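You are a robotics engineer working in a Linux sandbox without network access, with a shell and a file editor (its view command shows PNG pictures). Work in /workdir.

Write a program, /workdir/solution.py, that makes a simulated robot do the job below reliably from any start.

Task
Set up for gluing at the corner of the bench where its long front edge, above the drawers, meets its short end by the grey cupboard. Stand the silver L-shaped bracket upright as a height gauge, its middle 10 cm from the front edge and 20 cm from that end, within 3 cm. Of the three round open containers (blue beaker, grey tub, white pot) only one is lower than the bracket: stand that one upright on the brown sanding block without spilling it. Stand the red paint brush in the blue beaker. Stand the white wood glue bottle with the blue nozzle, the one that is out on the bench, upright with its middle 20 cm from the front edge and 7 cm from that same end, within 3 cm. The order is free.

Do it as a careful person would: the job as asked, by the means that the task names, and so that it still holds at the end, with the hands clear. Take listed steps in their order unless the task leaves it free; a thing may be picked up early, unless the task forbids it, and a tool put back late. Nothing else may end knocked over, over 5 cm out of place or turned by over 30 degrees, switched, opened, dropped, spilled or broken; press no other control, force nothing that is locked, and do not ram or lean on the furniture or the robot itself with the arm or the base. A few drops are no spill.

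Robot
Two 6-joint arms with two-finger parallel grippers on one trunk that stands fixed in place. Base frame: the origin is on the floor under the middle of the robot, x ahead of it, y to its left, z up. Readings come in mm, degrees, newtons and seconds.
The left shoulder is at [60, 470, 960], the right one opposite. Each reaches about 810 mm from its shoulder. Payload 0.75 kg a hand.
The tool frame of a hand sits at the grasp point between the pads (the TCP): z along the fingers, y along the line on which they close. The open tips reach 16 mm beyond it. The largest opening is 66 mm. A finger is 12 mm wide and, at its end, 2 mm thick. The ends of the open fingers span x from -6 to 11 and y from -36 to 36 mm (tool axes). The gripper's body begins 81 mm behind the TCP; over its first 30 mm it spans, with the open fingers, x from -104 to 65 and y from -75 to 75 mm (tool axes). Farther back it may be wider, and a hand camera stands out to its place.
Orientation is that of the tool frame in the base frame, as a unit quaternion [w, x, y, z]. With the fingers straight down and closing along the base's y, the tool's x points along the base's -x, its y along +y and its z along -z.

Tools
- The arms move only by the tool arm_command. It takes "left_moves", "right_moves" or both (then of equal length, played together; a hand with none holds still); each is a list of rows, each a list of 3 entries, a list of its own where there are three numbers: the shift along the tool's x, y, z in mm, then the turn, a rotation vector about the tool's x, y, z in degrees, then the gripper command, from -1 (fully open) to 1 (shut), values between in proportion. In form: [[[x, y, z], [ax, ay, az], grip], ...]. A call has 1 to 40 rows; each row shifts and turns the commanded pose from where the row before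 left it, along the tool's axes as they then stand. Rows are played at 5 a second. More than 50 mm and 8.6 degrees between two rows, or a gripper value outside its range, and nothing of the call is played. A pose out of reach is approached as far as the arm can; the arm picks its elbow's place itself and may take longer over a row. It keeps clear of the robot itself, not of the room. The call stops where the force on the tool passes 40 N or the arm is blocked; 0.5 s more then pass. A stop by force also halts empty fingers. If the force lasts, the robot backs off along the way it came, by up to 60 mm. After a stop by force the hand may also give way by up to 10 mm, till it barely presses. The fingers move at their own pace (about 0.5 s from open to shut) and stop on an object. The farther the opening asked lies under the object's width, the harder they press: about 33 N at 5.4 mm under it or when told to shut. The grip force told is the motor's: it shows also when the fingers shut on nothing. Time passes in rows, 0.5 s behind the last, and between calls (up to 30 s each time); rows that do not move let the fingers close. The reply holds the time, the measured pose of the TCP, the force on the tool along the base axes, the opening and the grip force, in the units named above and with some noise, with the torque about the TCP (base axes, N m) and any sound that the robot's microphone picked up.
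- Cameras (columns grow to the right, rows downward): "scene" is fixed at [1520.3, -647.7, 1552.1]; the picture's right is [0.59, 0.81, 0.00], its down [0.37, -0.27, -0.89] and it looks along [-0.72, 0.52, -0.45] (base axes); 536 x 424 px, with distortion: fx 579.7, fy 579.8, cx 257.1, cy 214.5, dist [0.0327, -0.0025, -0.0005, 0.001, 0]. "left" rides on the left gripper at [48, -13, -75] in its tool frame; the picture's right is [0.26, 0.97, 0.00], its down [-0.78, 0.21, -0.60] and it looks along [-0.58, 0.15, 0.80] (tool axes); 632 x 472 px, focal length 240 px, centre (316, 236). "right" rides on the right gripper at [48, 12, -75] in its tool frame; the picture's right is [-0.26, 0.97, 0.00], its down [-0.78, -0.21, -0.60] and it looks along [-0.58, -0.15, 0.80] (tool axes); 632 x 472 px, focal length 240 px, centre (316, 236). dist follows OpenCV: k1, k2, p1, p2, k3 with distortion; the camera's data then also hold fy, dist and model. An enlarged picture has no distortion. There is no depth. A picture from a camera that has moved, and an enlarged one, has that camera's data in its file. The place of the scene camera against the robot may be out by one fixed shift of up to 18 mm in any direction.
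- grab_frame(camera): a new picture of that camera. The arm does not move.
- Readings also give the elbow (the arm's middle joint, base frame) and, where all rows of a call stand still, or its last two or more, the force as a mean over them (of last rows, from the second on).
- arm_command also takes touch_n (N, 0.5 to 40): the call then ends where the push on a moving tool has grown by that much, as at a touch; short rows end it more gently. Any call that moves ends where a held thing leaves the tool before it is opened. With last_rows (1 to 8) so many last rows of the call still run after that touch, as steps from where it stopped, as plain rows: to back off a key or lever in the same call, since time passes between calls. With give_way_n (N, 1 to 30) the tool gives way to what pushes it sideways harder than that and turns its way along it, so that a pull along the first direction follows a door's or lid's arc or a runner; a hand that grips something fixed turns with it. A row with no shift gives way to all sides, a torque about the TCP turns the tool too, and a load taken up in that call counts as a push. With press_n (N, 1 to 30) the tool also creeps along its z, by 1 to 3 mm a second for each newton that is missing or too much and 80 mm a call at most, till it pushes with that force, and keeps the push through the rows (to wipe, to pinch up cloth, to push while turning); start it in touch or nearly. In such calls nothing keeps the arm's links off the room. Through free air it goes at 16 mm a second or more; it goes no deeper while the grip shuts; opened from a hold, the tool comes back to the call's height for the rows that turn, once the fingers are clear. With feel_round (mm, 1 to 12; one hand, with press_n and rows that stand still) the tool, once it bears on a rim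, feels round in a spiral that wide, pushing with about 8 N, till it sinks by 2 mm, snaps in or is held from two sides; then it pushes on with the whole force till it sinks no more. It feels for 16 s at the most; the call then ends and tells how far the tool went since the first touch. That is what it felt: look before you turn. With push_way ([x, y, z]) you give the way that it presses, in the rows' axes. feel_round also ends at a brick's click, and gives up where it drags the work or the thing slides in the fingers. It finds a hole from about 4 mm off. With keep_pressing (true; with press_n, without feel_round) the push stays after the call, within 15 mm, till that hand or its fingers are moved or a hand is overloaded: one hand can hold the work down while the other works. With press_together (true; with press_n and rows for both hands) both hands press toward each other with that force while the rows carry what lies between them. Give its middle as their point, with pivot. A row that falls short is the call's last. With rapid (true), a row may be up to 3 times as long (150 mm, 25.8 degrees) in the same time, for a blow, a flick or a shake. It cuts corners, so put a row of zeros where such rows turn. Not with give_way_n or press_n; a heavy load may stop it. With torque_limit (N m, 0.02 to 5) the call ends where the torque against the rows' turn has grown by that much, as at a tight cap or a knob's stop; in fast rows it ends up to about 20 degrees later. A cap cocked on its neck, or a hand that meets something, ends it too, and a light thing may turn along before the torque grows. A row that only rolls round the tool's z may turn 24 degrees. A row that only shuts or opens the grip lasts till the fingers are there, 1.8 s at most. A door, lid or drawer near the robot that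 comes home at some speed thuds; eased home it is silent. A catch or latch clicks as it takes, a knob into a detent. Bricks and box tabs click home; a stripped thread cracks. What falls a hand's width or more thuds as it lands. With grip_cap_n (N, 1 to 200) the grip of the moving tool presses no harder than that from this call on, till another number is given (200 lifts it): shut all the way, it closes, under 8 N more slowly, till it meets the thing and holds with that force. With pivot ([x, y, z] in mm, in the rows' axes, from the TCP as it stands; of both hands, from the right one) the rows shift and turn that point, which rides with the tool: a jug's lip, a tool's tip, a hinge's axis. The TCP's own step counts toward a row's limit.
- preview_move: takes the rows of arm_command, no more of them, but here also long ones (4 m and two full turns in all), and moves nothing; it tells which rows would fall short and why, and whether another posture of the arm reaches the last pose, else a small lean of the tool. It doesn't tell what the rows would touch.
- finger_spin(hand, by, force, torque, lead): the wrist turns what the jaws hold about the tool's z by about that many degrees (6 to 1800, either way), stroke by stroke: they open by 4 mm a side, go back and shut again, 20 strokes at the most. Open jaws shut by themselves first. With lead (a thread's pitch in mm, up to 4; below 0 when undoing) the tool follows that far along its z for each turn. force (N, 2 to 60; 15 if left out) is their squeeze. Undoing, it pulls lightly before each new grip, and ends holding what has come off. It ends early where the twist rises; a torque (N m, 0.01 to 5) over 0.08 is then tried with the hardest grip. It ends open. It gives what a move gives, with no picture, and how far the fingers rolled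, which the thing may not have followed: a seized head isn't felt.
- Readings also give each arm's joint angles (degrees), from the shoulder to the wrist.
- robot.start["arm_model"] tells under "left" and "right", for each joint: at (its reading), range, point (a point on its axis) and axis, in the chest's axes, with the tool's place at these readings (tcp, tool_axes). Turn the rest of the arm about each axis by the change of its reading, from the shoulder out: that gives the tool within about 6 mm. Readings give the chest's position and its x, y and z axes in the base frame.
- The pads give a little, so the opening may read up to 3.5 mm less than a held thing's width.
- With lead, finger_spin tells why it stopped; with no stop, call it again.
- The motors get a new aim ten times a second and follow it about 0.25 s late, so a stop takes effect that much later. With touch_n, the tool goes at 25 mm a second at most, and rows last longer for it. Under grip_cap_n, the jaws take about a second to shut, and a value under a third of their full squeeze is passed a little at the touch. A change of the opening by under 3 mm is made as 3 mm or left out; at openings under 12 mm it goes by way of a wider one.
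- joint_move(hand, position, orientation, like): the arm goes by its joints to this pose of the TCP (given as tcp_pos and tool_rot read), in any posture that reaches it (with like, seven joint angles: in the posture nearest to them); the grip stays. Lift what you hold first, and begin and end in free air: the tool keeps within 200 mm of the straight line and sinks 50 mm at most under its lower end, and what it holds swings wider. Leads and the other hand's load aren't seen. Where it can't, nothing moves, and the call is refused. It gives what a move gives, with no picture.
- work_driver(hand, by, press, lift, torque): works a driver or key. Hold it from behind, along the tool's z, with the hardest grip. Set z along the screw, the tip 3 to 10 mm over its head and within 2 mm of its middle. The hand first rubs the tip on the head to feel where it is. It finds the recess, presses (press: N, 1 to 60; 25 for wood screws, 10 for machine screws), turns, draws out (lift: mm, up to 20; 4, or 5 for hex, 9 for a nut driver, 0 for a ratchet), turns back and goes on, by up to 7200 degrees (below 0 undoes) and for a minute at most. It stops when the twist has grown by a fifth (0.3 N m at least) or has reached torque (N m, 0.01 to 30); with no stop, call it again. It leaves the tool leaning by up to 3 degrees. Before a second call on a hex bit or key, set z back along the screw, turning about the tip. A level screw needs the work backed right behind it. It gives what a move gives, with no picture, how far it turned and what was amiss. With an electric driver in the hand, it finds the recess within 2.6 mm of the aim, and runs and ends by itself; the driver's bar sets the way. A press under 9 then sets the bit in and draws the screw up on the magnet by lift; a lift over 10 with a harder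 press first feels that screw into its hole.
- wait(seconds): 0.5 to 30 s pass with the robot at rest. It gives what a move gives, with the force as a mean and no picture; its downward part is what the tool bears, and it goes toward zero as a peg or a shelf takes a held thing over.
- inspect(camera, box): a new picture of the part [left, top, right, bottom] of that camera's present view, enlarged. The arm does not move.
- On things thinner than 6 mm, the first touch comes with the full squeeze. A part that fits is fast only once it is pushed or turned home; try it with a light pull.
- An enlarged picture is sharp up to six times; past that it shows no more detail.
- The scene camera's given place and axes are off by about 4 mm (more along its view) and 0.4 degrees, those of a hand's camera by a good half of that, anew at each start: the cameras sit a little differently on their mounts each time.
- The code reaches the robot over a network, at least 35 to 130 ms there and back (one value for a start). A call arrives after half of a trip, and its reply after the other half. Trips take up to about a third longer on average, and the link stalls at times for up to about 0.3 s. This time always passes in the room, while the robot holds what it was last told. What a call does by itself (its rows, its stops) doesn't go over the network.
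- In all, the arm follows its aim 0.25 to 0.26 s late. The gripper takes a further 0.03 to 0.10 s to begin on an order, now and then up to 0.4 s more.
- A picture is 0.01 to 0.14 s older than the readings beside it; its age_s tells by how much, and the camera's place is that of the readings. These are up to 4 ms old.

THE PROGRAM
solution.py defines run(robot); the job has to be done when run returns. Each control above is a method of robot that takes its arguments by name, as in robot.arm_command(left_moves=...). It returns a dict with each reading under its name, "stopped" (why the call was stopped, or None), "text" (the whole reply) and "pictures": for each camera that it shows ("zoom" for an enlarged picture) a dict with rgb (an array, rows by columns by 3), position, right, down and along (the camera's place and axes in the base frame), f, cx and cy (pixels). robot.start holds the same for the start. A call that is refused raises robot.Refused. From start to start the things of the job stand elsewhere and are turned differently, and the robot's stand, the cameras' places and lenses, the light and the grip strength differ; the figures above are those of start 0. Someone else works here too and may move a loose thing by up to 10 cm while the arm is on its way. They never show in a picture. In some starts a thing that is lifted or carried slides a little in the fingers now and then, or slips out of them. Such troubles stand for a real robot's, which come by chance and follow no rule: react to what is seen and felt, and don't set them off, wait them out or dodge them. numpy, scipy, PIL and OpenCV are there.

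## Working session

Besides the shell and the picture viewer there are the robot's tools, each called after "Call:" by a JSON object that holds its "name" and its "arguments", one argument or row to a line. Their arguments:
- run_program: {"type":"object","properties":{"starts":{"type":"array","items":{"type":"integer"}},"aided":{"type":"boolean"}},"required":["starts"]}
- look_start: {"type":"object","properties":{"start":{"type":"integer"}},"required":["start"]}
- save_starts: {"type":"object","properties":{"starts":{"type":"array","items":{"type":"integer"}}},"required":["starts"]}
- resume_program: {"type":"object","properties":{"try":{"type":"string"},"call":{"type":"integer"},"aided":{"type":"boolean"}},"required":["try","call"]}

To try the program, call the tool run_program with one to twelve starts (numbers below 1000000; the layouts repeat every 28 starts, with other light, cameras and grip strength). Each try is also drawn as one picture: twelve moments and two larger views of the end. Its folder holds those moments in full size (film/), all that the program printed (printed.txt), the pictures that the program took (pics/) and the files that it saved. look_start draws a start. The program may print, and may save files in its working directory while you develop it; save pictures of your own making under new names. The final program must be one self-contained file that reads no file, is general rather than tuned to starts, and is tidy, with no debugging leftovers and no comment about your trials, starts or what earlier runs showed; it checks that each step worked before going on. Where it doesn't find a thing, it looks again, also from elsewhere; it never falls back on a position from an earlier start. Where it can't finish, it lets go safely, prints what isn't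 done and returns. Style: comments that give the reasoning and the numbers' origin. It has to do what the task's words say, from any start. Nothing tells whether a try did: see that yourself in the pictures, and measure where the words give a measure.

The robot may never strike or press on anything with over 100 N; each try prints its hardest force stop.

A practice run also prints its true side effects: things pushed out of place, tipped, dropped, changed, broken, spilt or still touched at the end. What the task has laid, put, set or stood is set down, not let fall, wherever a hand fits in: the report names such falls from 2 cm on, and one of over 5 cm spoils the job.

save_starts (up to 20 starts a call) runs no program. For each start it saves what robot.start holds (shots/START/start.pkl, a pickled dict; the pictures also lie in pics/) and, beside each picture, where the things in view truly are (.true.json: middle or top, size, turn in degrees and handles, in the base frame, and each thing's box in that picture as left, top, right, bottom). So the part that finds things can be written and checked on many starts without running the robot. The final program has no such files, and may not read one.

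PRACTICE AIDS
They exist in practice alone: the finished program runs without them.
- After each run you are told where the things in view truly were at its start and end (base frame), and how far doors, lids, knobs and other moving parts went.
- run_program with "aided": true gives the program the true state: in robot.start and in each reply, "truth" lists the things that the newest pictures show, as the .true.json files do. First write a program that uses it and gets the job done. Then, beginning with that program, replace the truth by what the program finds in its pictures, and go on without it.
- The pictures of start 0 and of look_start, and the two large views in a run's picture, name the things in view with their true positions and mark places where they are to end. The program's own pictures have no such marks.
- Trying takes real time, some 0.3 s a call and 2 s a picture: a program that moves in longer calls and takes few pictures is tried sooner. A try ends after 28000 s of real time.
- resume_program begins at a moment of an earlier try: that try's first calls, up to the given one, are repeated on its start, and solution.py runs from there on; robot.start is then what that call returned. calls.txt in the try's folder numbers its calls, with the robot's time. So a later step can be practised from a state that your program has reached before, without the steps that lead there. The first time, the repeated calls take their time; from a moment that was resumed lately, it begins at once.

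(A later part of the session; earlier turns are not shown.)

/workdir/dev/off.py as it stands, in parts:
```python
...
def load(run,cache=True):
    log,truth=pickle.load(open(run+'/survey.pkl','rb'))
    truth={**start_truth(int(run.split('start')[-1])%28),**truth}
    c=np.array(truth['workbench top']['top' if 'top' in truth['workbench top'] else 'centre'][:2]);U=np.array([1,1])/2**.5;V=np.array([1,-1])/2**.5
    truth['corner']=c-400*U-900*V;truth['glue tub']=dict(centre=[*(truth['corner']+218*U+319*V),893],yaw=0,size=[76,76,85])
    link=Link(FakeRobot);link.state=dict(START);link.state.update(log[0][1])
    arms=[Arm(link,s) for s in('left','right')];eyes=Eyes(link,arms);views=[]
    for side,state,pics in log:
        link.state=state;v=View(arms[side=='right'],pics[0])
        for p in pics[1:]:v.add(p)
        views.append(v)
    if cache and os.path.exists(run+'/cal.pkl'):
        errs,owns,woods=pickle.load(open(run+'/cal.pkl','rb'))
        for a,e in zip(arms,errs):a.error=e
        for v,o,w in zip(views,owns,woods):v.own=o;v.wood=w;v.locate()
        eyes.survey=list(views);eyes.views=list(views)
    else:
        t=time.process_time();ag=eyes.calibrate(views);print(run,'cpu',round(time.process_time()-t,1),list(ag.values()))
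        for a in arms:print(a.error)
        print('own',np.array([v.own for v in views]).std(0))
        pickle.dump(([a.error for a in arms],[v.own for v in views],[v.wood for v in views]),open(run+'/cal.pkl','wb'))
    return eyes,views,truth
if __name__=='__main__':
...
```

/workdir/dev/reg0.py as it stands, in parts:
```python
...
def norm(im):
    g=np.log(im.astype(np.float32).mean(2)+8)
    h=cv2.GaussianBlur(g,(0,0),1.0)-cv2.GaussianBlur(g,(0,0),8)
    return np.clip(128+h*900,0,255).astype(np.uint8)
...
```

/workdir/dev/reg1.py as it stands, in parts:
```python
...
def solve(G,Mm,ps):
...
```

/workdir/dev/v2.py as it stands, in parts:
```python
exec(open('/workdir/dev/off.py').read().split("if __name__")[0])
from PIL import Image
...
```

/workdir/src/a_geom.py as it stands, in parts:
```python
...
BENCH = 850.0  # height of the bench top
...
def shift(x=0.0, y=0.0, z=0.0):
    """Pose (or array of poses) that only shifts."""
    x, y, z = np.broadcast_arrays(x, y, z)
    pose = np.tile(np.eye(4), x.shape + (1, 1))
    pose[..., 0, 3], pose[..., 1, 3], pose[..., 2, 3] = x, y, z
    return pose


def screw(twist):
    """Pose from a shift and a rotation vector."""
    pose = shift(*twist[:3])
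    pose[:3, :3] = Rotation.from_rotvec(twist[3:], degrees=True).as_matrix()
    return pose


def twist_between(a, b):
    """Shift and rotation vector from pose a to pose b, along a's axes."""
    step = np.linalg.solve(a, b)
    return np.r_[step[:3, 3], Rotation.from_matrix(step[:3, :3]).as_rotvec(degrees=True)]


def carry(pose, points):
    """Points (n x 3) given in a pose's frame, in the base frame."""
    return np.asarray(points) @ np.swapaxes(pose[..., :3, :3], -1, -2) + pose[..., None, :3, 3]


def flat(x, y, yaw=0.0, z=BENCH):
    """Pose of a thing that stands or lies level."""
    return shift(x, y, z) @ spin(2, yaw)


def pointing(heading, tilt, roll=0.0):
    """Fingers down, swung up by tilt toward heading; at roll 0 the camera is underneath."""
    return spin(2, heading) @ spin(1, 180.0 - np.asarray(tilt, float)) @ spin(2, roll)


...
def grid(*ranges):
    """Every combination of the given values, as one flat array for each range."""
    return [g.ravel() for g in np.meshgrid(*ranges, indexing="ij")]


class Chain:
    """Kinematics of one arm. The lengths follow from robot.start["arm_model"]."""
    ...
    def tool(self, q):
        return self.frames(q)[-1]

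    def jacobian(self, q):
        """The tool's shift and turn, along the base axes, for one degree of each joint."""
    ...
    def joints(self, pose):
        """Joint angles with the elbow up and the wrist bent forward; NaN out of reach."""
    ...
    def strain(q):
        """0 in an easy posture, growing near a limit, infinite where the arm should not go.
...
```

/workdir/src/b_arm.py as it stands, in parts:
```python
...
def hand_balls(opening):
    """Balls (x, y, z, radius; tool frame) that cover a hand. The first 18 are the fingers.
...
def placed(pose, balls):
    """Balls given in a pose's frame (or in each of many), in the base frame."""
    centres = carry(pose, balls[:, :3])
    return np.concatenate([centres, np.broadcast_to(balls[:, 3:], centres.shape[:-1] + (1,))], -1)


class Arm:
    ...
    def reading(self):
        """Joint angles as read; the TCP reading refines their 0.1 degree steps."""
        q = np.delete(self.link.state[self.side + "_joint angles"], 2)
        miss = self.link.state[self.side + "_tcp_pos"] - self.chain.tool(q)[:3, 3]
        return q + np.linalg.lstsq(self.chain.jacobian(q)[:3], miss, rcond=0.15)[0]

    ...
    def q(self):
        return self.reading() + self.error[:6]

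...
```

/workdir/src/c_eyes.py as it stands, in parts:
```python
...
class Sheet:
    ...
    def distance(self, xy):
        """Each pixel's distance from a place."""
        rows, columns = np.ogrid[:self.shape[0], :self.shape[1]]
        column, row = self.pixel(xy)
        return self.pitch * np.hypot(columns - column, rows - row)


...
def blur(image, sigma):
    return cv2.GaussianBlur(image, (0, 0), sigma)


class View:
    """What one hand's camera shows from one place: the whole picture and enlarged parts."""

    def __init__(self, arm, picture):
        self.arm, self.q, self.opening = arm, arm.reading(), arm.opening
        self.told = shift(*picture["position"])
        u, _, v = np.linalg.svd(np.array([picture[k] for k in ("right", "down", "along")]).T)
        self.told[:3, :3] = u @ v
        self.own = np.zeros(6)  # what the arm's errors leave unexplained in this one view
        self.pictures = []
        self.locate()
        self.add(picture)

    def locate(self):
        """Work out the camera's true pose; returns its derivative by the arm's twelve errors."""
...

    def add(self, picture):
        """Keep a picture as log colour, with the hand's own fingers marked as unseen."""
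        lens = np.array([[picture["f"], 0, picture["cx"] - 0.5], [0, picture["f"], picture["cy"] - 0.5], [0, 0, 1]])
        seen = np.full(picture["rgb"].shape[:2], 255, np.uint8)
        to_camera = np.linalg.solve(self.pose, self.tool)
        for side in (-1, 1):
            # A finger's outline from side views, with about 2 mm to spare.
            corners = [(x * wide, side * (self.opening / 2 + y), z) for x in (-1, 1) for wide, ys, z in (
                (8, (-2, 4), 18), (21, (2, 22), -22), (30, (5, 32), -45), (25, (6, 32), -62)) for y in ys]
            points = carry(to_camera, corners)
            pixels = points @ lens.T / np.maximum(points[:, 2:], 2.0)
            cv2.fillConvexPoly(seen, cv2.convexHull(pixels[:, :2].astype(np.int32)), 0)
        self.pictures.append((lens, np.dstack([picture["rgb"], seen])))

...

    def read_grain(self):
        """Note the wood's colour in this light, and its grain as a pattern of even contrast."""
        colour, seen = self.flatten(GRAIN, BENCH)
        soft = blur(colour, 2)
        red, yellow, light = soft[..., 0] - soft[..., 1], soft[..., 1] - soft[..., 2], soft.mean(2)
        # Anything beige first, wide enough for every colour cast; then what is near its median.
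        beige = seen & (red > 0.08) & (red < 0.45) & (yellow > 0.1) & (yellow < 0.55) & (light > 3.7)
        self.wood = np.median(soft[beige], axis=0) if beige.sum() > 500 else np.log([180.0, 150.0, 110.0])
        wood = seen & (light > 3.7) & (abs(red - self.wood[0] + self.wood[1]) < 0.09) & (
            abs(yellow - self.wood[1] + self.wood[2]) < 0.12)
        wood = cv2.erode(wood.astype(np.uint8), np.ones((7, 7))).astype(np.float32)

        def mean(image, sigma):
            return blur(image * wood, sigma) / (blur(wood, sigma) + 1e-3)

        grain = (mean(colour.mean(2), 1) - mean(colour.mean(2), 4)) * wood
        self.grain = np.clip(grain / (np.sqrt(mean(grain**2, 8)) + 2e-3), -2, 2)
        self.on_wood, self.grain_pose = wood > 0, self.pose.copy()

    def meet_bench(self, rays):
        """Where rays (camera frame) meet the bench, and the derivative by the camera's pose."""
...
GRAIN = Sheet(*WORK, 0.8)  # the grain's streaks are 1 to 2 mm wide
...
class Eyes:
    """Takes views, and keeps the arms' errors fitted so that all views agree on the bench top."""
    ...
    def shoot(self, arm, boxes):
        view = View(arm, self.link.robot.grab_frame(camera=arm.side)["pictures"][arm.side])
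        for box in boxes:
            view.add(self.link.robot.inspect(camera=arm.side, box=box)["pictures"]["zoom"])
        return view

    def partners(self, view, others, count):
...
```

```bash
cd /workdir && cat > src/b_things.py <<'EOF'


# ---------------------------------------------------------------- the things

def outline(corners, step=6.0):
    """Points along a line through the corners, each with its direction (n x 6)."""
    corners = np.asarray(corners, float)
    along = np.r_[0, np.cumsum(np.linalg.norm(np.diff(corners, axis=0), axis=1))]
    count = round(along[-1] / step)
    at = (np.arange(count) + 0.5) * along[-1] / count
    ahead, behind = (np.array([np.interp(at + d, along, column) for column in corners.T]).T for d in (0.5, -0.5))
    return np.c_[(ahead + behind) / 2, ahead - behind]


def ring(radius, z, step=6.0, squash=1.0):
    angles = np.linspace(0, 2 * np.pi, 73)
    return outline(np.c_[radius * np.cos(angles), squash * radius * np.sin(angles), np.full(73, z)], step)


def spots(xs, ys, zs):
    return np.array(grid(xs, ys, zs), float).T


class Thing:
    """A thing of the job: its shape, its looks, and its pose once that is known.

    Its frame lies in the middle of its underside. `boxes` fill it, each given as middle, half
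    sizes and the radius of its upright corners; `edges` are the lines that show in pictures;
    `patches` tell points of its surface by colour. Turned by `period` it looks the same.
    """

    def __init__(self, name, period, boxes, edges, patches):
        self.name, self.period, self.pose = name, period, None
        self.boxes, self.edges = np.array(boxes, float), np.vstack(edges)
        self.patches = {colour: np.vstack([p[:, :3] for p in parts]) for colour, parts in patches.items()}

    def gap(self, points, pose=None):
        """Distance of base-frame points from its surface, below 0 inside."""
        pose = self.pose if pose is None else pose
        local = ((points - pose[:3, 3]) @ pose[:3, :3]).astype(np.float32)
        gaps = []
        for *middle, a, b, c, radius in self.boxes:
            x, y, z = (abs(local[..., k] - middle[k]) - half for k, half in enumerate((a - radius, b - radius, c)))
            side = np.hypot(np.maximum(x, 0), np.maximum(y, 0)) + np.minimum(np.maximum(x, y), 0) - radius
            gaps.append(np.hypot(np.maximum(side, 0), np.maximum(z, 0)) + np.minimum(np.maximum(side, z), 0))
        return np.min(gaps, axis=0)

    def balls(self):
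        """Points over its surface (as balls of no size), in its own frame."""
        points = []
        for *middle, a, b, c, radius in self.boxes:
            angles = np.radians(np.arange(22.5, 360, 45) if radius > 10 else np.arange(45, 360, 90))
            way = np.c_[np.cos(angles), np.sin(angles)]
            round_ = np.sign(way) * (a - radius, b - radius) + radius * way
            for z in np.linspace(-c, c, int(c / 18) + 2):
                points.append(middle + np.c_[round_, np.full(len(round_), z)])
            if a > 25 and radius < 10:
                points.append(middle + spots([0], [-b, b], [-c, c]))
        return np.pad(np.vstack(points), ((0, 0), (0, 1)))


def make_things():
    """The shapes, measured in pictures of the things."""
    handle = np.array([(-88, 1), (-85, 6), (-78, 10), (-65, 12.3), (-50, 11.3), (-35, 9), (-24, 8),
                       (-15, 9.7), (-5, 14), (5, 17.5), (14, 19.3)])
    waist = np.linspace(-82, 10, 12)
    wide = np.interp(waist, *handle.T) - 1.5
    return [
        Thing("beaker", 0, [(0, 0, 40, 34, 34, 40, 34)], [ring(33.3, 80)],
              {"pale blue": [ring(r, z, 14) for r, z in ((26, 10), (29, 43), (32, 76))]}),
        Thing("block", 180, [(0, 0, 15, 55, 31, 15, 2)],
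              [outline([(-55, -31, 30), (55, -31, 30), (55, 31, 30), (-55, 31, 30), (-55, -31, 30)], 8)],
              {"cork": [spots(np.linspace(-53, 53, 7), [-29, -10, 10, 29], [29]), spots([-53, 0, 53], [-29, 29], [4])]}),
        Thing("bottle", 180, [(0, 0, 55, 33, 21, 55, 17), (0, 0, 120, 23, 18, 12, 17),
                              (0, 0, 142, 14.5, 14.5, 10, 14.5), (0, 0, 164, 5, 5, 12, 5)],
              [ring(14.5, 133), ring(14.5, 150)],
              {"deep blue": [ring(13, 136, 8), ring(13, 148, 8), ring(4, 157, 8), ring(2, 173, 6)],
               "white": [ring(31, 8, 12, 0.62), ring(31, 98, 10, 0.62), ring(22, 118, 14, 0.72)]}),
        Thing("tub", 0, [(0, 0, 42.5, 38, 38, 42.5, 38)], [ring(37, 85)],
              {"white": [ring(35, z, 16) for z in (12, 47, 81)]}),
        Thing("brush", 360, [(-52, 0, 6.5, 36, 12, 6.5, 4), (0, 0, 6.5, 15, 17, 6.5, 4), (51, 0, 6.5, 37, 20.5, 6.5, 2)],
              [outline(np.c_[handle * (1, side), np.full(len(handle), 6.5)], 7) for side in (-1, 1)]
              + [outline([(x, -19, 12), (x, 19, 12)], 8) for x in (14, 45)],
              {"red": [np.c_[waist, side * wide, np.full(12, 6.5)] for side in (-1, 0, 1)],
               "black": [spots([49, 67, 85], [-18, -6, 6, 18], [6.5])]}),
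        Thing("pot", 0, [(0, 0, 20, 33, 33, 20, 33)], [ring(32.4, 40), ring(29, 27, 12)],
              {"cream": [ring(8, 27, 10), ring(22, 27, 10)]}),
        Thing("bracket", 360, [(-28.7, 0, 30, 1.3, 20, 30, 0), (0, 0, 1.3, 30, 20, 1.3, 0)],
              [outline([(-28.7, -20, 2), (-28.7, -20, 60), (-28.7, 20, 60), (-28.7, 20, 2),
                        (30, 20, 2), (30, -20, 2), (-28.7, -20, 2)])],
              {"steel": [spots([-22, -8, 8, 26], [-16, 0, 16], [2.5]), spots([-28.7], [-16, 0, 16], [12, 34, 56])]}),
    ]
EOF
mv src/b_arm.py src/c_arm.py; mv src/c_eyes.py src/d_eyes.py
python3 - <<'EOF'
s=open('/workdir/src/d_eyes.py').read()
a=s.index("    def add(self, picture):");b=s.index("    def read_grain(self):")
s=s[:a]+'''    def paste(self, pictures):
        """One image of twice the size from all pictures; a fourth layer is 0 on the hand's own fingers."""
        lenses = [np.array([[p["f"], 0, p["cx"] - 0.5], [0, p["f"], p["cy"] - 0.5], [0, 0, 1]]) for p in pictures]
        self.lens = np.array([[2, 0, 0.5], [0, 2, 0.5], [0, 0, 1]]) @ lenses[0]
        size = 2 * pictures[0]["rgb"].shape[1], 2 * pictures[0]["rgb"].shape[0]
        image = cv2.resize(pictures[0]["rgb"], size)
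        for lens, picture in zip(lenses[1:], pictures[1:]):
            cv2.warpAffine(picture["rgb"], (self.lens @ np.linalg.inv(lens))[:2], size, image,
                           borderMode=cv2.BORDER_TRANSPARENT)
        seen = np.full(size[::-1], 255, np.uint8)
        for side in (-1, 1):
            # A finger's outline from side views, with about 2 mm to spare.
            corners = [(x * wide, side * (self.arm.opening / 2 + y), z) for x in (-1, 1) for wide, ys, z in (
                (8, (-2, 4), 18), (21, (1, 22), -22), (30, (3, 32), -45), (25, (4, 32), -62)) for y in ys]
            pixels = self.project(carry(self.tool, corners))
            cv2.fillConvexPoly(seen, cv2.convexHull(pixels.astype(np.int32)), 0)
        self.image = np.dstack([image, seen])

    def project(self, points):
        """Pixels of base-frame points; those behind the camera land far outside."""
        points = (points - self.pose[:3, 3]) @ (self.lens @ self.pose[:3, :3].T).T
        return np.where(points[..., 2:] > 2, points[..., :2] / np.maximum(points[..., 2:], 2), -9999)

    def flatten(self, sheet):
        """The view laid onto the bench top: log colour, and where it is seen."""
        to_camera = np.linalg.inv(self.pose)[:3] @ np.array(
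            [[sheet.pitch, 0, sheet.corner[0]], [0, sheet.pitch, sheet.corner[1]], [0, 0, BENCH], [0, 0, 1]])
        laid = cv2.warpPerspective(self.image, self.lens @ to_camera, sheet.shape[::-1],
                                   flags=cv2.INTER_LINEAR | cv2.WARP_INVERSE_MAP)
        rows, columns = np.ogrid[:sheet.shape[0], :sheet.shape[1]]
        seen = (laid[..., 3] == 255) & (to_camera[2, 0] * columns + to_camera[2, 1] * rows + to_camera[2, 2] > 0)
        seen &= sheet.distance(self.pose[:2, 3]) < 2.0 * (self.pose[2, 3] - BENCH)  # flatter is all smear
        return np.log(laid[..., :3].astype(np.float32) + 8), seen

'''+s[b:]
s=s.replace("self.flatten(GRAIN, BENCH)","self.flatten(GRAIN)")
s=s.replace('''    def __init__(self, arm, picture):
        self.arm, self.q, self.opening = arm, arm.reading(), arm.opening
''','''    def __init__(self, arm, pictures):
        self.arm, self.q, picture = arm, arm.reading(), pictures[0]
''').replace('''        self.pictures = []
        self.locate()
        self.add(picture)
''','''        self.locate()
        self.paste(pictures)
''')
s=s.replace('''        view = View(arm, self.link.robot.grab_frame(camera=arm.side)["pictures"][arm.side])
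        for box in boxes:
            view.add(self.link.robot.inspect(camera=arm.side, box=box)["pictures"]["zoom"])
        return view
''','''        robot = self.link.robot
        return View(arm, [robot.grab_frame(camera=arm.side)["pictures"][arm.side]]
                    + [robot.inspect(camera=arm.side, box=box)["pictures"]["zoom"] for box in boxes])
''')
open('/workdir/src/d_eyes.py','w').write(s)
s=open('/workdir/dev/off.py').read()
s=s.replace("""v=View(arms[side=='right'],pics[0])
        for p in pics[1:]:v.add(p)
""","""v=View(arms[side=='right'],pics)
""")
s=s.replace("    return eyes,views,truth","""    for a in arms:a.wood=np.median([v.wood for v in views if v.arm is a],0)
    return eyes,views,truth
NAMES=dict(beaker='water beaker',block='sanding block',bottle='glue bottle',tub='glue tub',brush='paint brush',pot='glue pot',bracket='angle bracket')
def tpose(truth,n):t=truth[NAMES[n]];return flat(*t['centre'][:2],t['yaw'])""")
open('/workdir/dev/off.py','w').write(s)
EOF
cat > src/e_find.py <<'EOF'


# ---------------------------------------------------------------- finding things

# Ranges of log(red / green), log(green / blue) and log brightness, each less that of the
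# bench's wood in the same camera, which takes out the colour cast and the light.
COLOURS = {
    "pale blue": ((-1.2, -0.33), (-1.0, -0.35), (-1.8, 1.0)),
    "deep blue": ((-2.0, -0.45), (-2.0, -0.65), (-1.8, 0.5)),
    "cork": ((0.12, 0.8), (0.12, 1.0), (-1.2, 0.5)),
    "red": ((0.5, 2.5), (-0.5, 0.1), (-1.6, 0.4)),
    "black": ((-0.5, 0.3), (-0.6, 0.1), (-4.0, -1.0)),
    "cream": ((-0.24, -0.08), (-0.16, 0.1), (0.0, 1.0)),
    "white": ((-0.28, -0.1), (-0.4, -0.13), (-0.7, 1.0)),
    "steel": ((-0.3, -0.08), (-0.45, -0.1), (-1.0, 1.0)),
}


class Sight:
    """A view made ready for asking how well a thing in some pose would explain it."""

    def __init__(self, view):
        self.view, self.eye = view, view.pose[:3, 3]
        seen = (view.image[..., 3:] > 0).astype(np.float32)
        colour = blur(np.log(view.image[..., :3] + np.float32(8)) - np.float32(view.arm.wood), 1.2)
        tones = colour @ np.float32([[1, 0, 1 / 3], [-1, 1, 1 / 3], [0, -1, 1 / 3]])
        self.tones = np.dstack([tones, seen])
        # Each edge as cosine and sine of twice its angle. Steps of 10 % count half, so grain counts little.
        gx, gy = (cv2.Sobel(colour, -1, *order, scale=1 / 8) for order in ((1, 0), (0, 1)))
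        xx, yy, xy = ((a * b).mean(2) for a, b in ((gx, gx), (gy, gy), (gx, gy)))
        self.sharp = np.dstack([xx - yy, 2 * xy]) / (xx + yy + 0.03**2)[..., None] * seen
        self.soft = 2 * blur(self.sharp, 4)

    def read(self, image, pixels):
        return cv2.remap(image, pixels.astype(np.float32), None, cv2.INTER_LINEAR)

    def colour(self, points, name):
        """For each point, how well it has that colour (0 to 1) and whether it is in view."""
        tones = self.read(self.tones, self.view.project(points))
        low, high = np.float32(COLOURS[name]).T
        inside = np.minimum(tones[..., :3] - low, high - tones[..., :3]) / np.float32([0.06, 0.06, 0.25])
        seen = tones[..., 3] > 0.99
        return np.clip(0.5 + inside.min(-1), 0, 1) * seen, seen

    def edge(self, points, ways, sharp):
        """For each point, how clearly an edge runs that way (-1 to 1) and whether it is in view."""
        pixels = self.view.project(points)
        x, y = np.moveaxis(self.view.project(points + ways) - pixels, -1, 0)
        cosine, sine = np.moveaxis(self.read(self.sharp if sharp else self.soft, pixels), -1, 0)
        seen = self.read(self.tones, pixels)[..., 3] > 0.99
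        return (cosine * (y * y - x * x) - sine * 2 * x * y) / (x * x + y * y + 1e-6) * seen, seen


def rate(thing, poses, sights, sharp, open_to=None):
    """How well each pose fits the edges and the colours (two rows), and in how many views' worth.

    open_to tells for each sight which of the thing's points nothing hides.
    """
    groups = [thing.edges[:, :3], *thing.patches.values()]
    points = [carry(poses, group) for group in groups]
    ways = thing.edges[:, 3:] @ np.swapaxes(poses[:, :3, :3], 1, 2)
    total, count = np.zeros((2, 2, len(poses)))
    for k, sight in enumerate(sights):
        found = [sight.edge(points[0], ways, sharp)] + [
            sight.colour(group, name) for group, name in zip(points[1:], thing.patches)]
        for j, (value, seen) in enumerate(found):
            weight = (open_to[k][j] if open_to else np.ones(len(groups[j]))) / len(groups[j])
            weight = weight / len(thing.patches) if j else weight
            total[min(j, 1)] += value @ weight
            count[min(j, 1)] += seen @ weight
    return total, count


def merit(total, count):
    """One number from a rating. The added half view keeps a glimpse from outdoing a full sight."""
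    return (total / (count + 0.5)).mean(0)


def polish(thing, pose, sights, spread, open_to=None, frame=None):
    """The best pose near a guess, by random steps that shrink.

    spread gives the first steps' size along and about the axes of `frame` (else the thing's own).
    """
    frame = pose if frame is None else frame
    inside = np.linalg.solve(frame, pose)
    random, best = np.random.default_rng(0), np.zeros(6)
    for scale in (1, 0.7, 0.45, 0.3, 0.2, 0.12, 0.07):
        twists = best + scale * random.normal(size=(120, 6)) * spread
        twists[0] = best
        merits = merit(*rate(thing, frame @ screw(twists) @ inside, sights, scale * max(spread[:3]) < 2, open_to))
        best = twists[np.argsort(merits)[-1 if scale > 0.4 else -6:]].mean(0)
    return frame @ screw(best) @ inside


def search(thing, places, sights):
    """A thing's best pose, standing at any of the places (n x 3).

    Colour near its upright axis picks likely places; those are tried in every turn.
    """
    name, points = next(iter(thing.patches.items()))
    core = points[np.argsort(np.hypot(points[:, 0], points[:, 1]))[:8]] if thing.period else points[::3]
    found = np.array([[part.mean(1) for part in sight.colour(places[:, None] + core, name)] for sight in sights])
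    likely = places[np.argsort(found[:, 0].sum(0) / (found[:, 1].sum(0) + 1))[-600:]]
    poses = np.concatenate([flat(*likely[:, :2].T, yaw, likely[:, 2]) for yaw in range(0, thing.period or 1, 12)])
    merits = np.concatenate([merit(*rate(thing, part, sights, False)) for part in np.array_split(poses, len(poses) // 600)])
    spread = np.array([3, 3, 0, 0, 0, 6.0 * bool(thing.period)])
    best = []
    for _ in range(3):
        pose = poses[merits.argmax()]
        best.append(polish(thing, pose, sights, spread))
        merits[abs(poses - pose)[:, :2] .max(1) @ [30, 30, 0, 1] < 25] = -9
    best = np.array(best)
    return best[merit(*rate(thing, best, sights, True)).argmax()]
EOF
python3 - <<'EOF'
s=open('/workdir/src/a_geom.py').read()
s=s.replace('''    """Pose from a shift and a rotation vector."""
    pose = shift(*twist[:3])
    pose[:3, :3] = Rotation.from_rotvec(twist[3:], degrees=True).as_matrix()
''','''    """Pose (or array of poses) from a shift and a rotation vector."""
    pose = shift(*twist.T[:3])
    pose[..., :3, :3] = Rotation.from_rotvec(twist[..., 3:], degrees=True).as_matrix()
''')
open('/workdir/src/a_geom.py','w').write(s)
EOF
cat > dev/f1.py <<'EOF'
exec(open('/workdir/dev/off.py').read().split("if __name__")[0])
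for run in sys.argv[1:]:
    eyes,views,truth=load(run);sights=[Sight(v) for v in views];things=make_things();t0=time.time();out=[];P=[];Q=[]
    for t in things:
        T=tpose(truth,t.name);t.pose=polish(t,T,sights,np.array([6,6,0,0,0,3.*bool(t.period)]))
        tot,cnt=rate(t,t.pose[None],sights,True);P.append(T[:2,3]);Q.append(t.pose[:2,3])
        out.append('%s %.2f/%.2f %+.0f'%(t.name[:3],*(tot/cnt)[:,0],twist_between(T,t.pose)[5]))
    P,Q=np.array(P),np.array(Q);c=P.mean(0);d=Q-P;A=np.zeros((len(P),2,4));A[:,0,0]=A[:,1,1]=1;A[:,0,2]=-(P-c)[:,1];A[:,1,2]=(P-c)[:,0];A[:,:,3]=P-c
    x=np.linalg.lstsq(A.reshape(-1,4),d.ravel(),rcond=None)[0]
    print(run[9:],'shift',x[:2].round(1),'rot %.2f scale %.3f'%(np.degrees(x[2]),x[3]),'res',np.linalg.norm(d-A@x,axis=1).round(1),' '.join(out),'%.1f'%(time.time()-t0))
    pickle.dump({t.name:t.pose for t in things},open(run+'/fit.pkl','wb'))
EOF
(python3 dev/f1.py runs/009_start{0,2,3,4,5,6} > /tmp/a.txt & python3 dev/f1.py runs/009_start{7,8,9,10,11,12} > /tmp/b.txt; wait); cat /tmp/a.txt /tmp/b.txt
```

```text
start0 shift [-0.1 -2.4] rot -0.01 scale -0.002 res [0.7 2.2 3.2 0.4 1.9 0.8 1.2] bea 0.83/0.32 +0 blo 0.41/0.72 +0 bot 0.26/0.65 -1 tub 0.85/0.86 +0 bru 0.75/0.83 +0 pot 0.74/0.88 +0 bra 0.52/0.48 -1 0.5
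start2 shift [2.8 6.1] rot 0.66 scale 0.007 res [1.  1.3 1.6 0.9 1.8 0.5 0.9] bea 0.83/0.19 -0 blo 0.54/0.75 +0 bot 0.31/0.75 -3 tub 0.85/0.82 +0 bru 0.80/0.86 +2 pot 0.74/0.79 +0 bra 0.63/0.77 +0 0.5
start3 shift [-5.4 -2.9] rot -0.22 scale -0.009 res [1.  1.3 1.5 1.7 1.5 0.7 0.5] bea 0.84/0.32 +0 blo 0.45/0.69 -1 bot nan/0.68 +2 tub 0.85/0.89 +0 bru 0.74/0.72 -1 pot 0.69/0.85 -0 bra 0.69/0.81 -0 0.5
start4 shift [-3.7  2. ] rot -0.18 scale -0.003 res [0.7 1.3 1.1 1.5 0.9 0.9 0.5] bea 0.83/0.28 +0 blo 0.53/0.76 -0 bot 0.35/0.74 -1 tub 0.86/0.79 +0 bru 0.84/0.87 -0 pot 0.75/0.91 -0 bra 0.58/0.74 -1 0.5
start5 shift [-1.2  2.9] rot 0.30 scale -0.006 res [0.7 1.5 2.8 1.5 1.8 1.5 0.4] bea 0.81/0.24 +0 blo 0.49/0.75 +1 bot 0.16/0.74 +2 tub 0.81/0.83 +0 bru 0.71/0.70 -0 pot 0.75/0.81 +0 bra 0.71/0.71 -0 0.5
start6 shift [ 3.1 -5.4] rot -0.34 scale -0.003 res [0.7 1.6 1.4 2.  1.5 1.1 1.1] bea 0.83/0.23 -0 blo 0.41/0.60 -0 bot 0.39/0.66 -8 tub 0.82/0.81 +0 bru 0.77/0.79 -1 pot 0.72/0.84 +0 bra 0.72/0.93 -0 0.5
start7 shift [ 4.8 -2.8] rot -0.10 scale 0.003 res [1.3 1.3 1.6 0.8 1.6 1.  1.5] bea 0.87/0.21 +0 blo 0.53/0.82 +0 bot 0.48/0.57 +0 tub 0.86/0.68 +0 bru 0.84/0.94 -0 pot 0.75/0.78 +0 bra 0.64/0.65 -0 0.5
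start8 shift [-3.  -0.9] rot 0.31 scale 0.000 res [0.5 0.6 0.8 1.1 0.7 1.5 0.4] bea 0.82/0.21 -0 blo 0.50/0.67 +1 bot 0.16/0.77 -0 tub 0.86/0.81 +0 bru 0.82/0.81 -1 pot 0.74/0.93 -0 bra 0.75/0.80 -0 0.5
start9 shift [ 1.8 -0.2] rot 0.10 scale 0.003 res [1.2 1.5 4.6 1.6 1.5 1.6 1.4] bea 0.81/0.39 +0 blo 0.35/0.55 +1 bot nan/0.55 -1 tub 0.83/0.88 +0 bru 0.77/0.78 -1 pot 0.73/0.94 -0 bra 0.57/0.56 -0 0.5
start10 shift [-2.6 -3.4] rot -0.50 scale 0.002 res [0.8 1.7 1.6 1.5 1.5 0.5 0.9] bea 0.84/0.31 +0 blo 0.40/0.56 -1 bot 0.40/0.74 +3 tub 0.83/0.83 +0 bru 0.81/0.91 +1 pot 0.74/0.91 -0 bra 0.58/0.55 -1 0.5
start11 shift [ 4.3 -5.6] rot -0.55 scale 0.008 res [1.1 1.1 1.2 1.8 0.5 0.3 0.2] bea 0.88/0.37 +0 blo 0.53/0.73 -1 bot 0.53/0.75 +0 tub 0.84/0.89 +0 bru 0.76/0.88 -1 pot 0.69/0.82 -0 bra 0.74/0.74 -1 0.5
start12 shift [5.3 0.5] rot 0.36 scale -0.004 res [0.6 2.1 0.4 0.5 1.1 1.2 0.7] bea 0.82/0.19 -0 blo 0.42/0.67 -2 bot nan/0.32 -1 tub 0.84/0.79 +0 bru 0.79/0.91 -1 pot 0.73/0.94 +0 bra 0.70/0.87 +1 0.5/workdir/dev/f1.py:7: RuntimeWarning: invalid value encountered in divide
  out.append('%s %.2f/%.2f %+.0f'%(t.name[:3],*(tot/cnt)[:,0],twist_between(T,t.pose)[5]))
/workdir/dev/f1.py:7: RuntimeWarning: invalid value encountered in divide
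  out.append('%s %.2f/%.2f %+.0f'%(t.name[:3],*(tot/cnt)[:,0],twist_between(T,t.pose)[5]))
```

```bash
cd /workdir && cat > dev/design2.py <<'EOF'
exec(open('/workdir/dev/off.py').read().split("if __name__")[0])
rng=np.random.default_rng(int(sys.argv[1]) if len(sys.argv)>1 else 0)
eyes,views,truth=load('runs/009_start2')
arms={a.side:a for a in eyes.arms}
MOUNT={};MASK={}
for v in views:
    MOUNT[v.arm.side]=np.linalg.solve(v.arm.chain.tool(v.q),v.told);MASK[v.arm.side]=v.image[...,3];LENS=v.lens
for a in arms.values():a.error=np.zeros(12)
U=np.array([1,1])/2**.5;V=np.array([1,-1])/2**.5;C=np.array([285,55])
u,v=grid(np.arange(15,480,30.),np.arange(15,650,30.));ok=~((u>260)&(v>360))&(rng.random(len(u))<np.where((v<350)&(u>130),.45,.8))
G=np.c_[C+u[ok,None]*U+v[ok,None]*V,np.full(ok.sum(),850.)]
def uv(u,v,z):return np.r_[C+u*U+v*V,850+z]
# places that must be seen (cluster incl. bottle top, brush zone, edges)
u,v=grid(np.arange(0,430,70.),np.arange(0,300,70.));CL=np.array([uv(a,b,30) for a,b in zip(u,v)]+[uv(a,b,150) for a in(330,420) for b in(50,150,260)])
BR=np.array([uv(a,b,0) for a in(0,100,220) for b in(300,400,500,600)])
class FV(View):
    def __init__(s,side,p):
        s.p=p;s.arm=arms[side];T=shift(*p[:3])@pointing(*p[3:]);s.q=s.arm.chain.joints(T);s.told=T@MOUNT[side];s.own=np.zeros(6);s.lens=LENS
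        s.ok=Chain.strain(s.q)<.6 and (lambda b:(b[:,2]-b[:,3]).min())(placed(T,hand_balls(66)))>1050
        if not s.ok:return
        s.A=s.locate();s.vis=s.sees(G)&(np.linalg.norm(G[:,:2]-s.pose[:2,3],axis=1)<1.6*(s.pose[2,3]-850))
        s.J=s.meet_bench(carry(np.linalg.inv(s.pose),G))[1];s.sig=.12+np.linalg.norm(G-s.pose[:3,3],axis=1)**2/(s.pose[2,3]-850)/480*.35
        s.cl=s.sees(CL);s.br=s.sees(BR)
    def sees(s,P):
        px=s.project(P).astype(int);i=(px[:,0]>20)&(px[:,0]<1244)&(px[:,1]>10)&(px[:,1]<708);i[i]=MASK[s.arm.side][px[i,1],px[i,0]]>0;return i
WORKP=[('left',uv(300,80,50),-35,50,0),('left',uv(200,100,35),-45,45,0),('left',uv(70,80,65),-55,45,0),('left',uv(390,160,140),-25,65,0),('right',uv(80,420,10),25,30,0),('right',uv(80,420,10),25,30,90)]
def cost(vs,show=False):
    n=len(vs);N=24+6*n;H=np.diag(np.r_[Eyes.ARM_SPREAD*2,Eyes.OWN_SPREAD*n]**-2.);M=[]
    for k,s in enumerate(vs):
        A=np.zeros((6,N));A[:,12*(s.arm.side=='right'):][:,:12]=s.A;A[:,24+6*k:30+6*k]=np.eye(6);M.append(A)
    W=np.array([s.vis/s.sig**2 for s in vs]);JA=np.array([s.J@A for s,A in zip(vs,M)])
    mean=np.einsum('vg,vgik->gik',W,JA)/(W.sum(0)+1e-9)[:,None,None];D=(JA-mean)*np.sqrt(W*.3)[...,None,None];D=D.reshape(-1,N);S=np.linalg.inv(H+D.T@D)
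    out=[]
    for side,p,*o in WORKP:
        ch=arms[side].chain;J=np.zeros((3,N));J[:,12*(side=='right'):][:,:6]=ch.jacobian(ch.joints(shift(*p)@pointing(*o)))[:3]
        d=np.linalg.norm(G[:,:2]-p[:2],axis=1)+1e4*(W.sum(0)==0);J[:2]-=mean[d.argmin()];out.append(np.sqrt(np.diag(J@S@J.T)))
    out=np.array(out);cl=np.sum([s.cl for s in vs],0);cll=np.sum([s.cl for s in vs if s.arm.side=='left'],0);br=np.sum([s.br for s in vs],0)
    trav=sum(abs(a.q-b.q).max() for a,b in zip(vs,vs[1:]) if a.arm is b.arm)
    if show:print(out.round(2).tolist(),cl,cll,br,trav)
    return (out**2).sum(1).mean()**.5+.05*np.clip(6-cl,0,9).mean()+.1*np.clip(3-cll,0,9).mean()+.1*np.clip(3-br,0,9).mean()+trav/6000
def rnd(side):
    while True:
        p=np.array([rng.integers(25,66)*10,(rng.integers(-5,40) if side=='left' else rng.integers(-45,10))*10,rng.choice([1085,1120,1160,1200,1240,1280]),rng.integers(-9,10)*10,rng.integers(0,7)*10,rng.integers(-18,18)*10],float)
        s=FV(side,p)
        if s.ok and s.vis.sum()>25:return s
old=[FV(s,np.array([x,y,1085,*o],float)) for s,L in (('left',[(430,170,-40,10,0),(400,120,20,10,-40),(520,340,-80,40,160),(480,230,-60,10,10),(300,80,20,40,-160)]),('right',[(500,-270,25,10,0),(450,-170,-10,10,50),(600,-340,70,40,-160),(530,-290,60,10,10),(350,-50,-10,40,160)])) for x,y,*o in L]
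if all(s.ok for s in old):print('old',cost(old,True))
vs=[rnd(s) for s in['left']*6+['right']*5];c=cost(vs);t=time.time()
while time.time()-t<150:
    k=rng.integers(len(vs));w=list(vs);r=rng.random()
    if r<.3:w[k]=rnd(vs[k].arm.side)
    elif r<.4:
        j=rng.integers(len(vs))
        if vs[j].arm is vs[k].arm:w[j],w[k]=w[k],w[j]
    else:
        w[k]=FV(vs[k].arm.side,vs[k].p+10*rng.integers(-2,3,6)*(rng.random(6)<.5))
        if not w[k].ok or w[k].p[4]<0:continue
    e=cost(w)
    if e<c:vs,c=w,e
print(cost(vs,True))
for s in vs:print(s.arm.side,s.p.astype(int).tolist(),s.q.round(0),s.vis.sum(),s.cl.sum(),s.br.sum())
EOF
export OMP_NUM_THREADS=1 OPENBLAS_NUM_THREADS=1; (python3 dev/design2.py 0 > /tmp/a.txt 2>&1 & python3 dev/design2.py 1 > /tmp/b.txt 2>&1; wait); cat /tmp/a.txt; tail -13 /tmp/b.txt
```

```text
[[0.56, 0.78, 0.68], [0.45, 0.62, 0.65], [0.61, 0.61, 0.63], [0.69, 0.78, 0.78], [0.43, 0.46, 0.73], [0.43, 0.46, 0.73]] [4 4 6 6 6 5 4 6 5 6 7 7 8 6 5 7 7 7 7 6 7 7 6 6 5 6 6 3 0 2 3 4 2 2 1 4 0 2 4 0 1] [3 2 3 2 1 4 3 3 2 2 5 5 5 4 3 5 5 5 5 3 5 5 4 4 3 5 4 2 0 1 3 4 2 1 0 4 0 1 4 0 0] [8 7 6 3 5 8 5 4 7 6 6 3] 781.8422347200523
old 1.3681751642262334
[[0.39, 0.47, 0.37], [0.36, 0.37, 0.36], [0.43, 0.4, 0.35], [0.43, 0.47, 0.43], [0.37, 0.37, 0.45], [0.37, 0.37, 0.45]] [ 5  7  6  7  8  6  7  7  8 10  7  8  7  7  7  9  9  8  7  8  7  8  8  6  8  6  8  8  8  8  6  8  8  8  9  6  7  6  6  6  5] [3 3 3 4 4 3 3 3 4 6 3 4 3 3 4 5 5 4 3 4 3 4 4 3 4 3 4 4 5 4 4 4 5 5 6 4 5 3 4 4 3] [ 6  7  5  5 10  9  8  6  8  8  7  6] 548.5316356262122
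0.7930960455942326
left [430, 10, 1110, 20, 80, -120] [  71.   47.   39.  -80.   91. -154.] 69 25 4
left [480, 80, 1075, 0, 50, 200] [  56.   23.   69.  -45.   63. -132.] 116 21 10
left [470, 300, 1075, 50, 0, 160] [ 23.  17.  64.  -0.  99. -87.] 73 30 3
left [580, 150, 1075, -60, 40, 10] [ 25.  30.  52.  24.  65. -49.] 54 15 11
left [540, 350, 1110, -90, 70, -140] [-8. 26. 69. 69. 96. 43.] 94 37 11
left [330, 90, 1085, -20, 10, -50] [57. 16. 64. -6. 92. 87.] 83 31 4
right [240, -120, 1200, 0, 70, 130] [  91.   -2.   91.  -70.   92. -141.] 145 32 12
right [460, -180, 1085, -120, 0, -220] [ 36.  33.  37.  -0. 111. -64.] 101 24 7
right [590, -180, 1075, 0, 30, -10] [ 34.  38.  35. -16.  82.  23.] 79 3 9
right [560, -440, 1260, 60, 60, 160] [-16.  22.  40.  57.  93. 101.] 159 41 11
right [630, -240, 1150, 80, 80, -160] [  4.  40.  44.  78.  78. 119.] 85 39 3
[[0.4, 0.45, 0.36], [0.37, 0.38, 0.36], [0.44, 0.4, 0.35], [0.41, 0.46, 0.42], [0.38, 0.38, 0.44], [0.38, 0.38, 0.44]] [6 6 7 6 6 6 8 7 7 7 6 7 6 6 8 6 7 6 6 7 7 7 7 8 9 6 7 8 9 9 6 7 9 8 9 6 7 7 6 7 6] [3 3 4 4 4 4 5 4 4 4 4 5 3 3 4 4 5 3 3 4 4 4 4 5 5 4 5 6 5 5 4 5 6 5 5 4 5 5 4 5 4] [6 3 4 4 8 6 8 6 9 8 8 6] 579.4419883297049
0.7938309961162142
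left [510, 440, 1300, -90, 90, -160] [-21.  30.  39.  98. 109.  93.] 139 35 12
left [320, 330, 1260, -90, 60, -120] [ -7. -16.  87.  63. 105.  43.] 147 41 9
left [340, 160, 1090, -90, 20, -130] [41.  2. 84. 15. 81. 80.] 88 23 5
left [570, 100, 1070, 0, 40, 10] [ 44.  41.  35. -28.  75.  34.] 54 13 6
left [330, 90, 1120, 20, 70, 160] [ 78.  19.  77. -69.  95. -61.] 100 35 3
left [570, 300, 1075, -20, 10, 140] [  18.   35.   36.    0.   99. -142.] 84 29 5
right [340, -40, 1140, 0, 60, 170] [  76.   17.   72.  -59.   79. -109.] 154 36 11
right [590, -190, 1090, -30, 50, -140] [ 42.  41.  35. -47.  86. -72.] 83 1 10
right [660, -200, 1075, 30, 40, 0] [23. 41. 34.  5. 66. -8.] 50 6 4
right [480, -140, 1110, 120, 60, 130] [ 20.  42.  35.  62. 105.  46.] 91 26 2
right [560, -380, 1180, 70, 60, -140] [ -9.  18.  61.  59.  86. 144.] 139 41 9
```

```bash
cd /workdir && cat > dev/conv7.py <<'EOF'
import pickle,sys,os
for r in ('007_start1','007_start6','007_start13'):
    L=pickle.load(open(f'runs/{r}/log.pkl','rb'));o=[p for p in L if p['cam']!='scene']
    if r.endswith('t1'):print(o[0].keys(),o[0]['read'].keys(),[(p['f'],p['cx'],p['cy']) for p in o[:3]])
    tr=L[0]['truth'];tr={t['name']:t for t in tr} if isinstance(tr,list) else tr
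    pickle.dump(([(o[i]['cam'],o[i]['read'],o[i:i+3]) for i in range(0,len(o),3)],tr),open(f'runs/{r}/survey.pkl','wb'))
EOF
python3 dev/conv7.py
```

```text
dict_keys(['position', 'right', 'down', 'along', 'f', 'cx', 'cy', 'age_s', 'rgb', 'cam', 'tag', 'truth', 'read']) dict_keys(['stopped', 'clock', 'left_tcp_pos', 'left_tool_rot', 'left_force', 'left_ft_torque', 'left_grip_width', 'left_finger_force', 'left_joint angles', 'left_elbow', 'right_tcp_pos', 'right_tool_rot', 'right_force', 'right_ft_torque', 'right_grip_width', 'right_finger_force', 'right_joint angles', 'right_elbow', "left joints allow a turn about the tool's z of", 'chest position', 'chest axes']) [(240.0, 316.0, 236.0), (480.0, 632.0, 472.0), (480.0, 0.0, 472.0)]
```

```bash
cd /workdir && export OMP_NUM_THREADS=1 OPENBLAS_NUM_THREADS=1; sed -i 's/sights=\[Sight(v) for v in views\]/sights=[Sight(v) for v in views[::max(1,len(views)\/\/14)]]/' dev/f1.py; for r in 1 6 13; do python3 dev/f1.py runs/007_start$r 2>&1 | cut -c1-130 | grep -v Warn; done; python3 - <<'EOF'
import pickle,numpy as np
np.set_printoptions(suppress=True,linewidth=200,precision=2)
for r in('008_start1','009_start6'):
    e,o,w=pickle.load(open(f'/workdir/runs/{r}/cal.pkl','rb'));print(r,*e,sep='\n')
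EOF
```

```text
runs/007_start1 cpu 17.1 [258, 674, 510, 457, 319, 259, 203, 285, 329, 400, 592, 200, 238, 783, 284, 232, 291, 251, 980, 307, 1282
[ 1.79  0.26 -0.15 -3.68 -1.08 -3.23  0.32 -1.79 -2.34 -0.08  0.25  0.21]
[-0.    0.05 -0.12 -1.24  1.43 -0.65 -1.17  0.38  1.18  0.24  0.01  0.05]
own [0.19 0.24 0.21 0.06 0.04 0.03]
start1 shift [ 0.6 -2.1] rot -0.15 scale 0.003 res [0.1 0.9 1.4 0.4 1.6 1.4 0.8] bea 0.81/0.26 +0 blo 0.63/0.88 +0 bot 0.26/0.74 +
runs/007_start6 cpu 16.4 [1150, 271, 199, 470, 292, 243, 191, 187, 198, 594, 505, 195, 190, 219, 270, 1486, 855, 513, 91, 90, 235,
[-0.26 -0.36  0.91  2.53 -2.95  1.34  1.31 -1.89 -1.2   0.12  0.02 -0.03]
[-0.38 -0.11  0.21 -0.64  0.84  1.57  1.68  0.52 -4.08 -0.05  0.09  0.03]
own [0.2  0.14 0.22 0.04 0.02 0.03]
start6 shift [ 3.3 -5.5] rot -0.54 scale -0.002 res [0.6 1.7 1.9 2.6 1.7 1.  0.2] bea 0.80/0.26 -0 blo 0.42/0.63 -1 bot 0.23/0.73 
runs/007_start13 cpu 16.5 [194, 227, 324, 1645, 501, 165, 186, 339, 643, 649, 279, 149, 676, 1159, 310, 213, 197, 1036, 264, 289, 
[ 0.9   0.07  0.3  -2.66 -0.79  3.75 -1.8   0.61  1.77  0.03  0.04  0.04]
[-0.91  0.19 -0.44  2.31  0.39  2.64 -0.11  0.99 -4.37  0.16 -0.04 -0.01]
own [0.16 0.15 0.31 0.04 0.04 0.03]
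start13 shift [1.6 1.8] rot 0.10 scale 0.005 res [1.4 0.7 2.2 0.3 1.7 1.3 0.5] bea 0.75/0.50 -0 blo 0.49/0.75 -1 bot 0.19/0.71 +1 
008_start1
[ 1.71  0.16 -0.08 -3.65 -1.07 -3.35  0.53 -1.43 -3.06 -0.08  0.23  0.19]
[ 0.03  0.06 -0.14 -1.42  1.45 -0.58 -1.4   0.2   0.18  0.17  0.05  0.08]
009_start6
[-0.29 -0.31  0.9   2.61 -2.95  1.37  1.08 -1.87 -1.18  0.18  0.03 -0.02]
[-0.35 -0.11  0.12 -0.65  0.88  1.58  1.71 -0.03 -2.63 -0.05  0.07  0.01]
```

```bash
cd /workdir
export OMP_NUM_THREADS=1 OPENBLAS_NUM_THREADS=1
sed -i 's/s.ok=Chain.strain(s.q)<.6 and/s.ok=Chain.strain(s.q)<.5 and -15<s.q[0]<72 and abs(s.q[3])<75 and/; s/hand_balls(66)))>1050/hand_balls(66)))>1064/; s/trav\/6000/trav\/4000/' dev/design2.py
(python3 dev/design2.py 2 > /tmp/a.txt 2>&1 & python3 dev/design2.py 3 > /tmp/b.txt 2>&1; wait); tail -12 /tmp/a.txt; tail -12 /tmp/b.txt
cat > dev/c1.py <<'EOF'
exec(open('/workdir/dev/off.py').read().split("if __name__")[0])
D={}
for run in sorted(glob.glob('runs/009*'))[::2]:
    eyes,views,truth=load(run);sights=[Sight(v) for v in views];fit=pickle.load(open(run+'/fit.pkl','rb'))
    for t in make_things():
        for c,p in t.patches.items():
            for s in sights:
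                x=s.read(s.tones,s.view.project(carry(fit[t.name][None],p)))[0];D.setdefault((t.name,c),[]).append(x[x[:,3]>.99,:3])
    for s in sights:
        P=np.c_[truth['corner']+np.array([[a+b,a-b] for a in range(20,240,20) for b in range(200,600,30)])/2**.5,np.full(154,850)]
        x=s.read(s.tones,s.view.project(P[None]))[0];D.setdefault(('wood',''),[]).append(x[x[:,3]>.99,:3])
for k,v in D.items():
    v=np.vstack(v);print(k,*[np.percentile(v[:,i],[5,15,50,85,95]).round(2) for i in range(3)])
EOF
python3 dev/c1.py
```

```text
0.8367571840323779
left [350, 170, 1090, -90, 20, -130] [39.  2. 84. 16. 81. 78.] 94 24 3
left [540, 220, 1110, -70, 70, -120] [10. 13. 88. 73. 58. 29.] 113 27 12
left [410, 100, 1115, 30, 60, -170] [  66.   29.   56.  -60.   98. -101.] 98 28 4
left [370, 10, 1090, 10, 50, 190] [  72.   33.   49.  -49.   89. -111.] 151 29 11
left [530, 330, 1085, -90, 10, 40] [  13.   28.   45.   10.  104. -115.] 86 34 1
left [630, 310, 1120, -70, 50, 90] [   2.   38.   35.   46.   85. -153.] 83 30 12
right [550, -330, 1140, 80, 60, -140] [ -4.  21.  66.  60.  87. 136.] 118 38 7
right [570, -450, 1290, 40, 60, 160] [-14.  14.  45.  45.  79. 115.] 157 39 9
right [410, -100, 1090, 70, 10, 80] [45. 27. 46.  4. 98. 56.] 121 15 11
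right [580, -170, 1110, 80, 50, 40] [ 17.  36.  41.  44.  79. -22.] 78 25 5
right [460, -50, 1110, -20, 60, -200] [  64.   41.   37.  -59.   91. -123.] 132 17 11
0.8677982596855158
left [440, -10, 1110, -10, 60, -90] [ 65.  29.  58. -54.  62. 158.] 92 28 7
left [540, 270, 1090, -100, 50, -170] [ 6. 32. 51. 50. 98. 83.] 106 32 6
left [590, 410, 1130, -70, 70, -150] [-14.  25.  67.  70.  84.  60.] 86 38 12
left [370, 180, 1105, -80, 40, -30] [ 30.  -6.  97.  33.  65. -28.] 72 27 10
left [360, 210, 1085, 50, 20, -180] [ 51.   9.  76. -20.  98. -82.] 54 21 2
left [450, 90, 1130, 30, 60, 110] [ 63.  38.  38. -61.  99. -31.] 67 16 6
right [580, -460, 1240, 40, 50, -110] [ -12.   17.   45.   38.   83. -155.] 142 41 10
right [400, -70, 1090, -20, 50, 170] [  67.   28.   58.  -50.   90. -105.] 134 22 11
right [480, -50, 1090, 60, 30, -30] [ 42.  32.  43.   9.  77. -48.] 58 31 2
right [590, -310, 1085, -10, 20, -20] [ 20.  31.  42. -10.  89.   9.] 63 0 7
right [580, -180, 1110, 90, 60, 150] [13. 40. 39. 58. 85. 76.] 115 37 6
('beaker', 'pale blue') [-0.4  -0.37 -0.3  -0.21 -0.17] [-0.41 -0.38 -0.3  -0.23 -0.19] [-0.89 -0.7  -0.33  0.08  0.19]
('block', 'cork') [0.03 0.1  0.15 0.19 0.24] [0.04 0.17 0.25 0.32 0.39] [-0.88 -0.36 -0.1   0.02  0.1 ]
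('bottle', 'deep blue') [-0.87 -0.77 -0.59 -0.4  -0.3 ] [-0.95 -0.9  -0.79 -0.65 -0.54] [-1.07 -0.9  -0.48 -0.22 -0.06]
('bottle', 'white') [-0.43 -0.18 -0.14 -0.09 -0.01] [-0.71 -0.25 -0.19 -0.13 -0.07] [-1.33 -0.6   0.08  0.52  0.59]
('tub', 'white') [-0.22 -0.2  -0.17 -0.12 -0.09] [-0.3  -0.28 -0.21 -0.14 -0.12] [-0.64 -0.39  0.09  0.44  0.49]
('brush', 'red') [0.19 0.54 0.78 0.91 0.99] [-0.19 -0.12 -0.08 -0.03 -0.  ] [-1.18 -0.72 -0.42 -0.2   0.03]
('brush', 'black') [-0.13 -0.06  0.04  0.11  0.14] [-0.22 -0.18 -0.06  0.03  0.08] [-2.12 -1.79 -1.35 -0.99 -0.54]
('pot', 'cream') [-0.13 -0.12 -0.11 -0.1  -0.08] [-0.12 -0.09 -0.05 -0.03 -0.01] [0.17 0.29 0.39 0.47 0.51]
('bracket', 'steel') [-0.21 -0.16 -0.13 -0.06 -0.03] [-0.26 -0.22 -0.19 -0.09 -0.04] [-0.55 -0.34 -0.02  0.35  0.59]
('wood', '') [-0.2  -0.08 -0.02  0.    0.04] [-0.27 -0.12  0.    0.03  0.04] [-0.75 -0.14  0.12  0.23  0.3 ]
```

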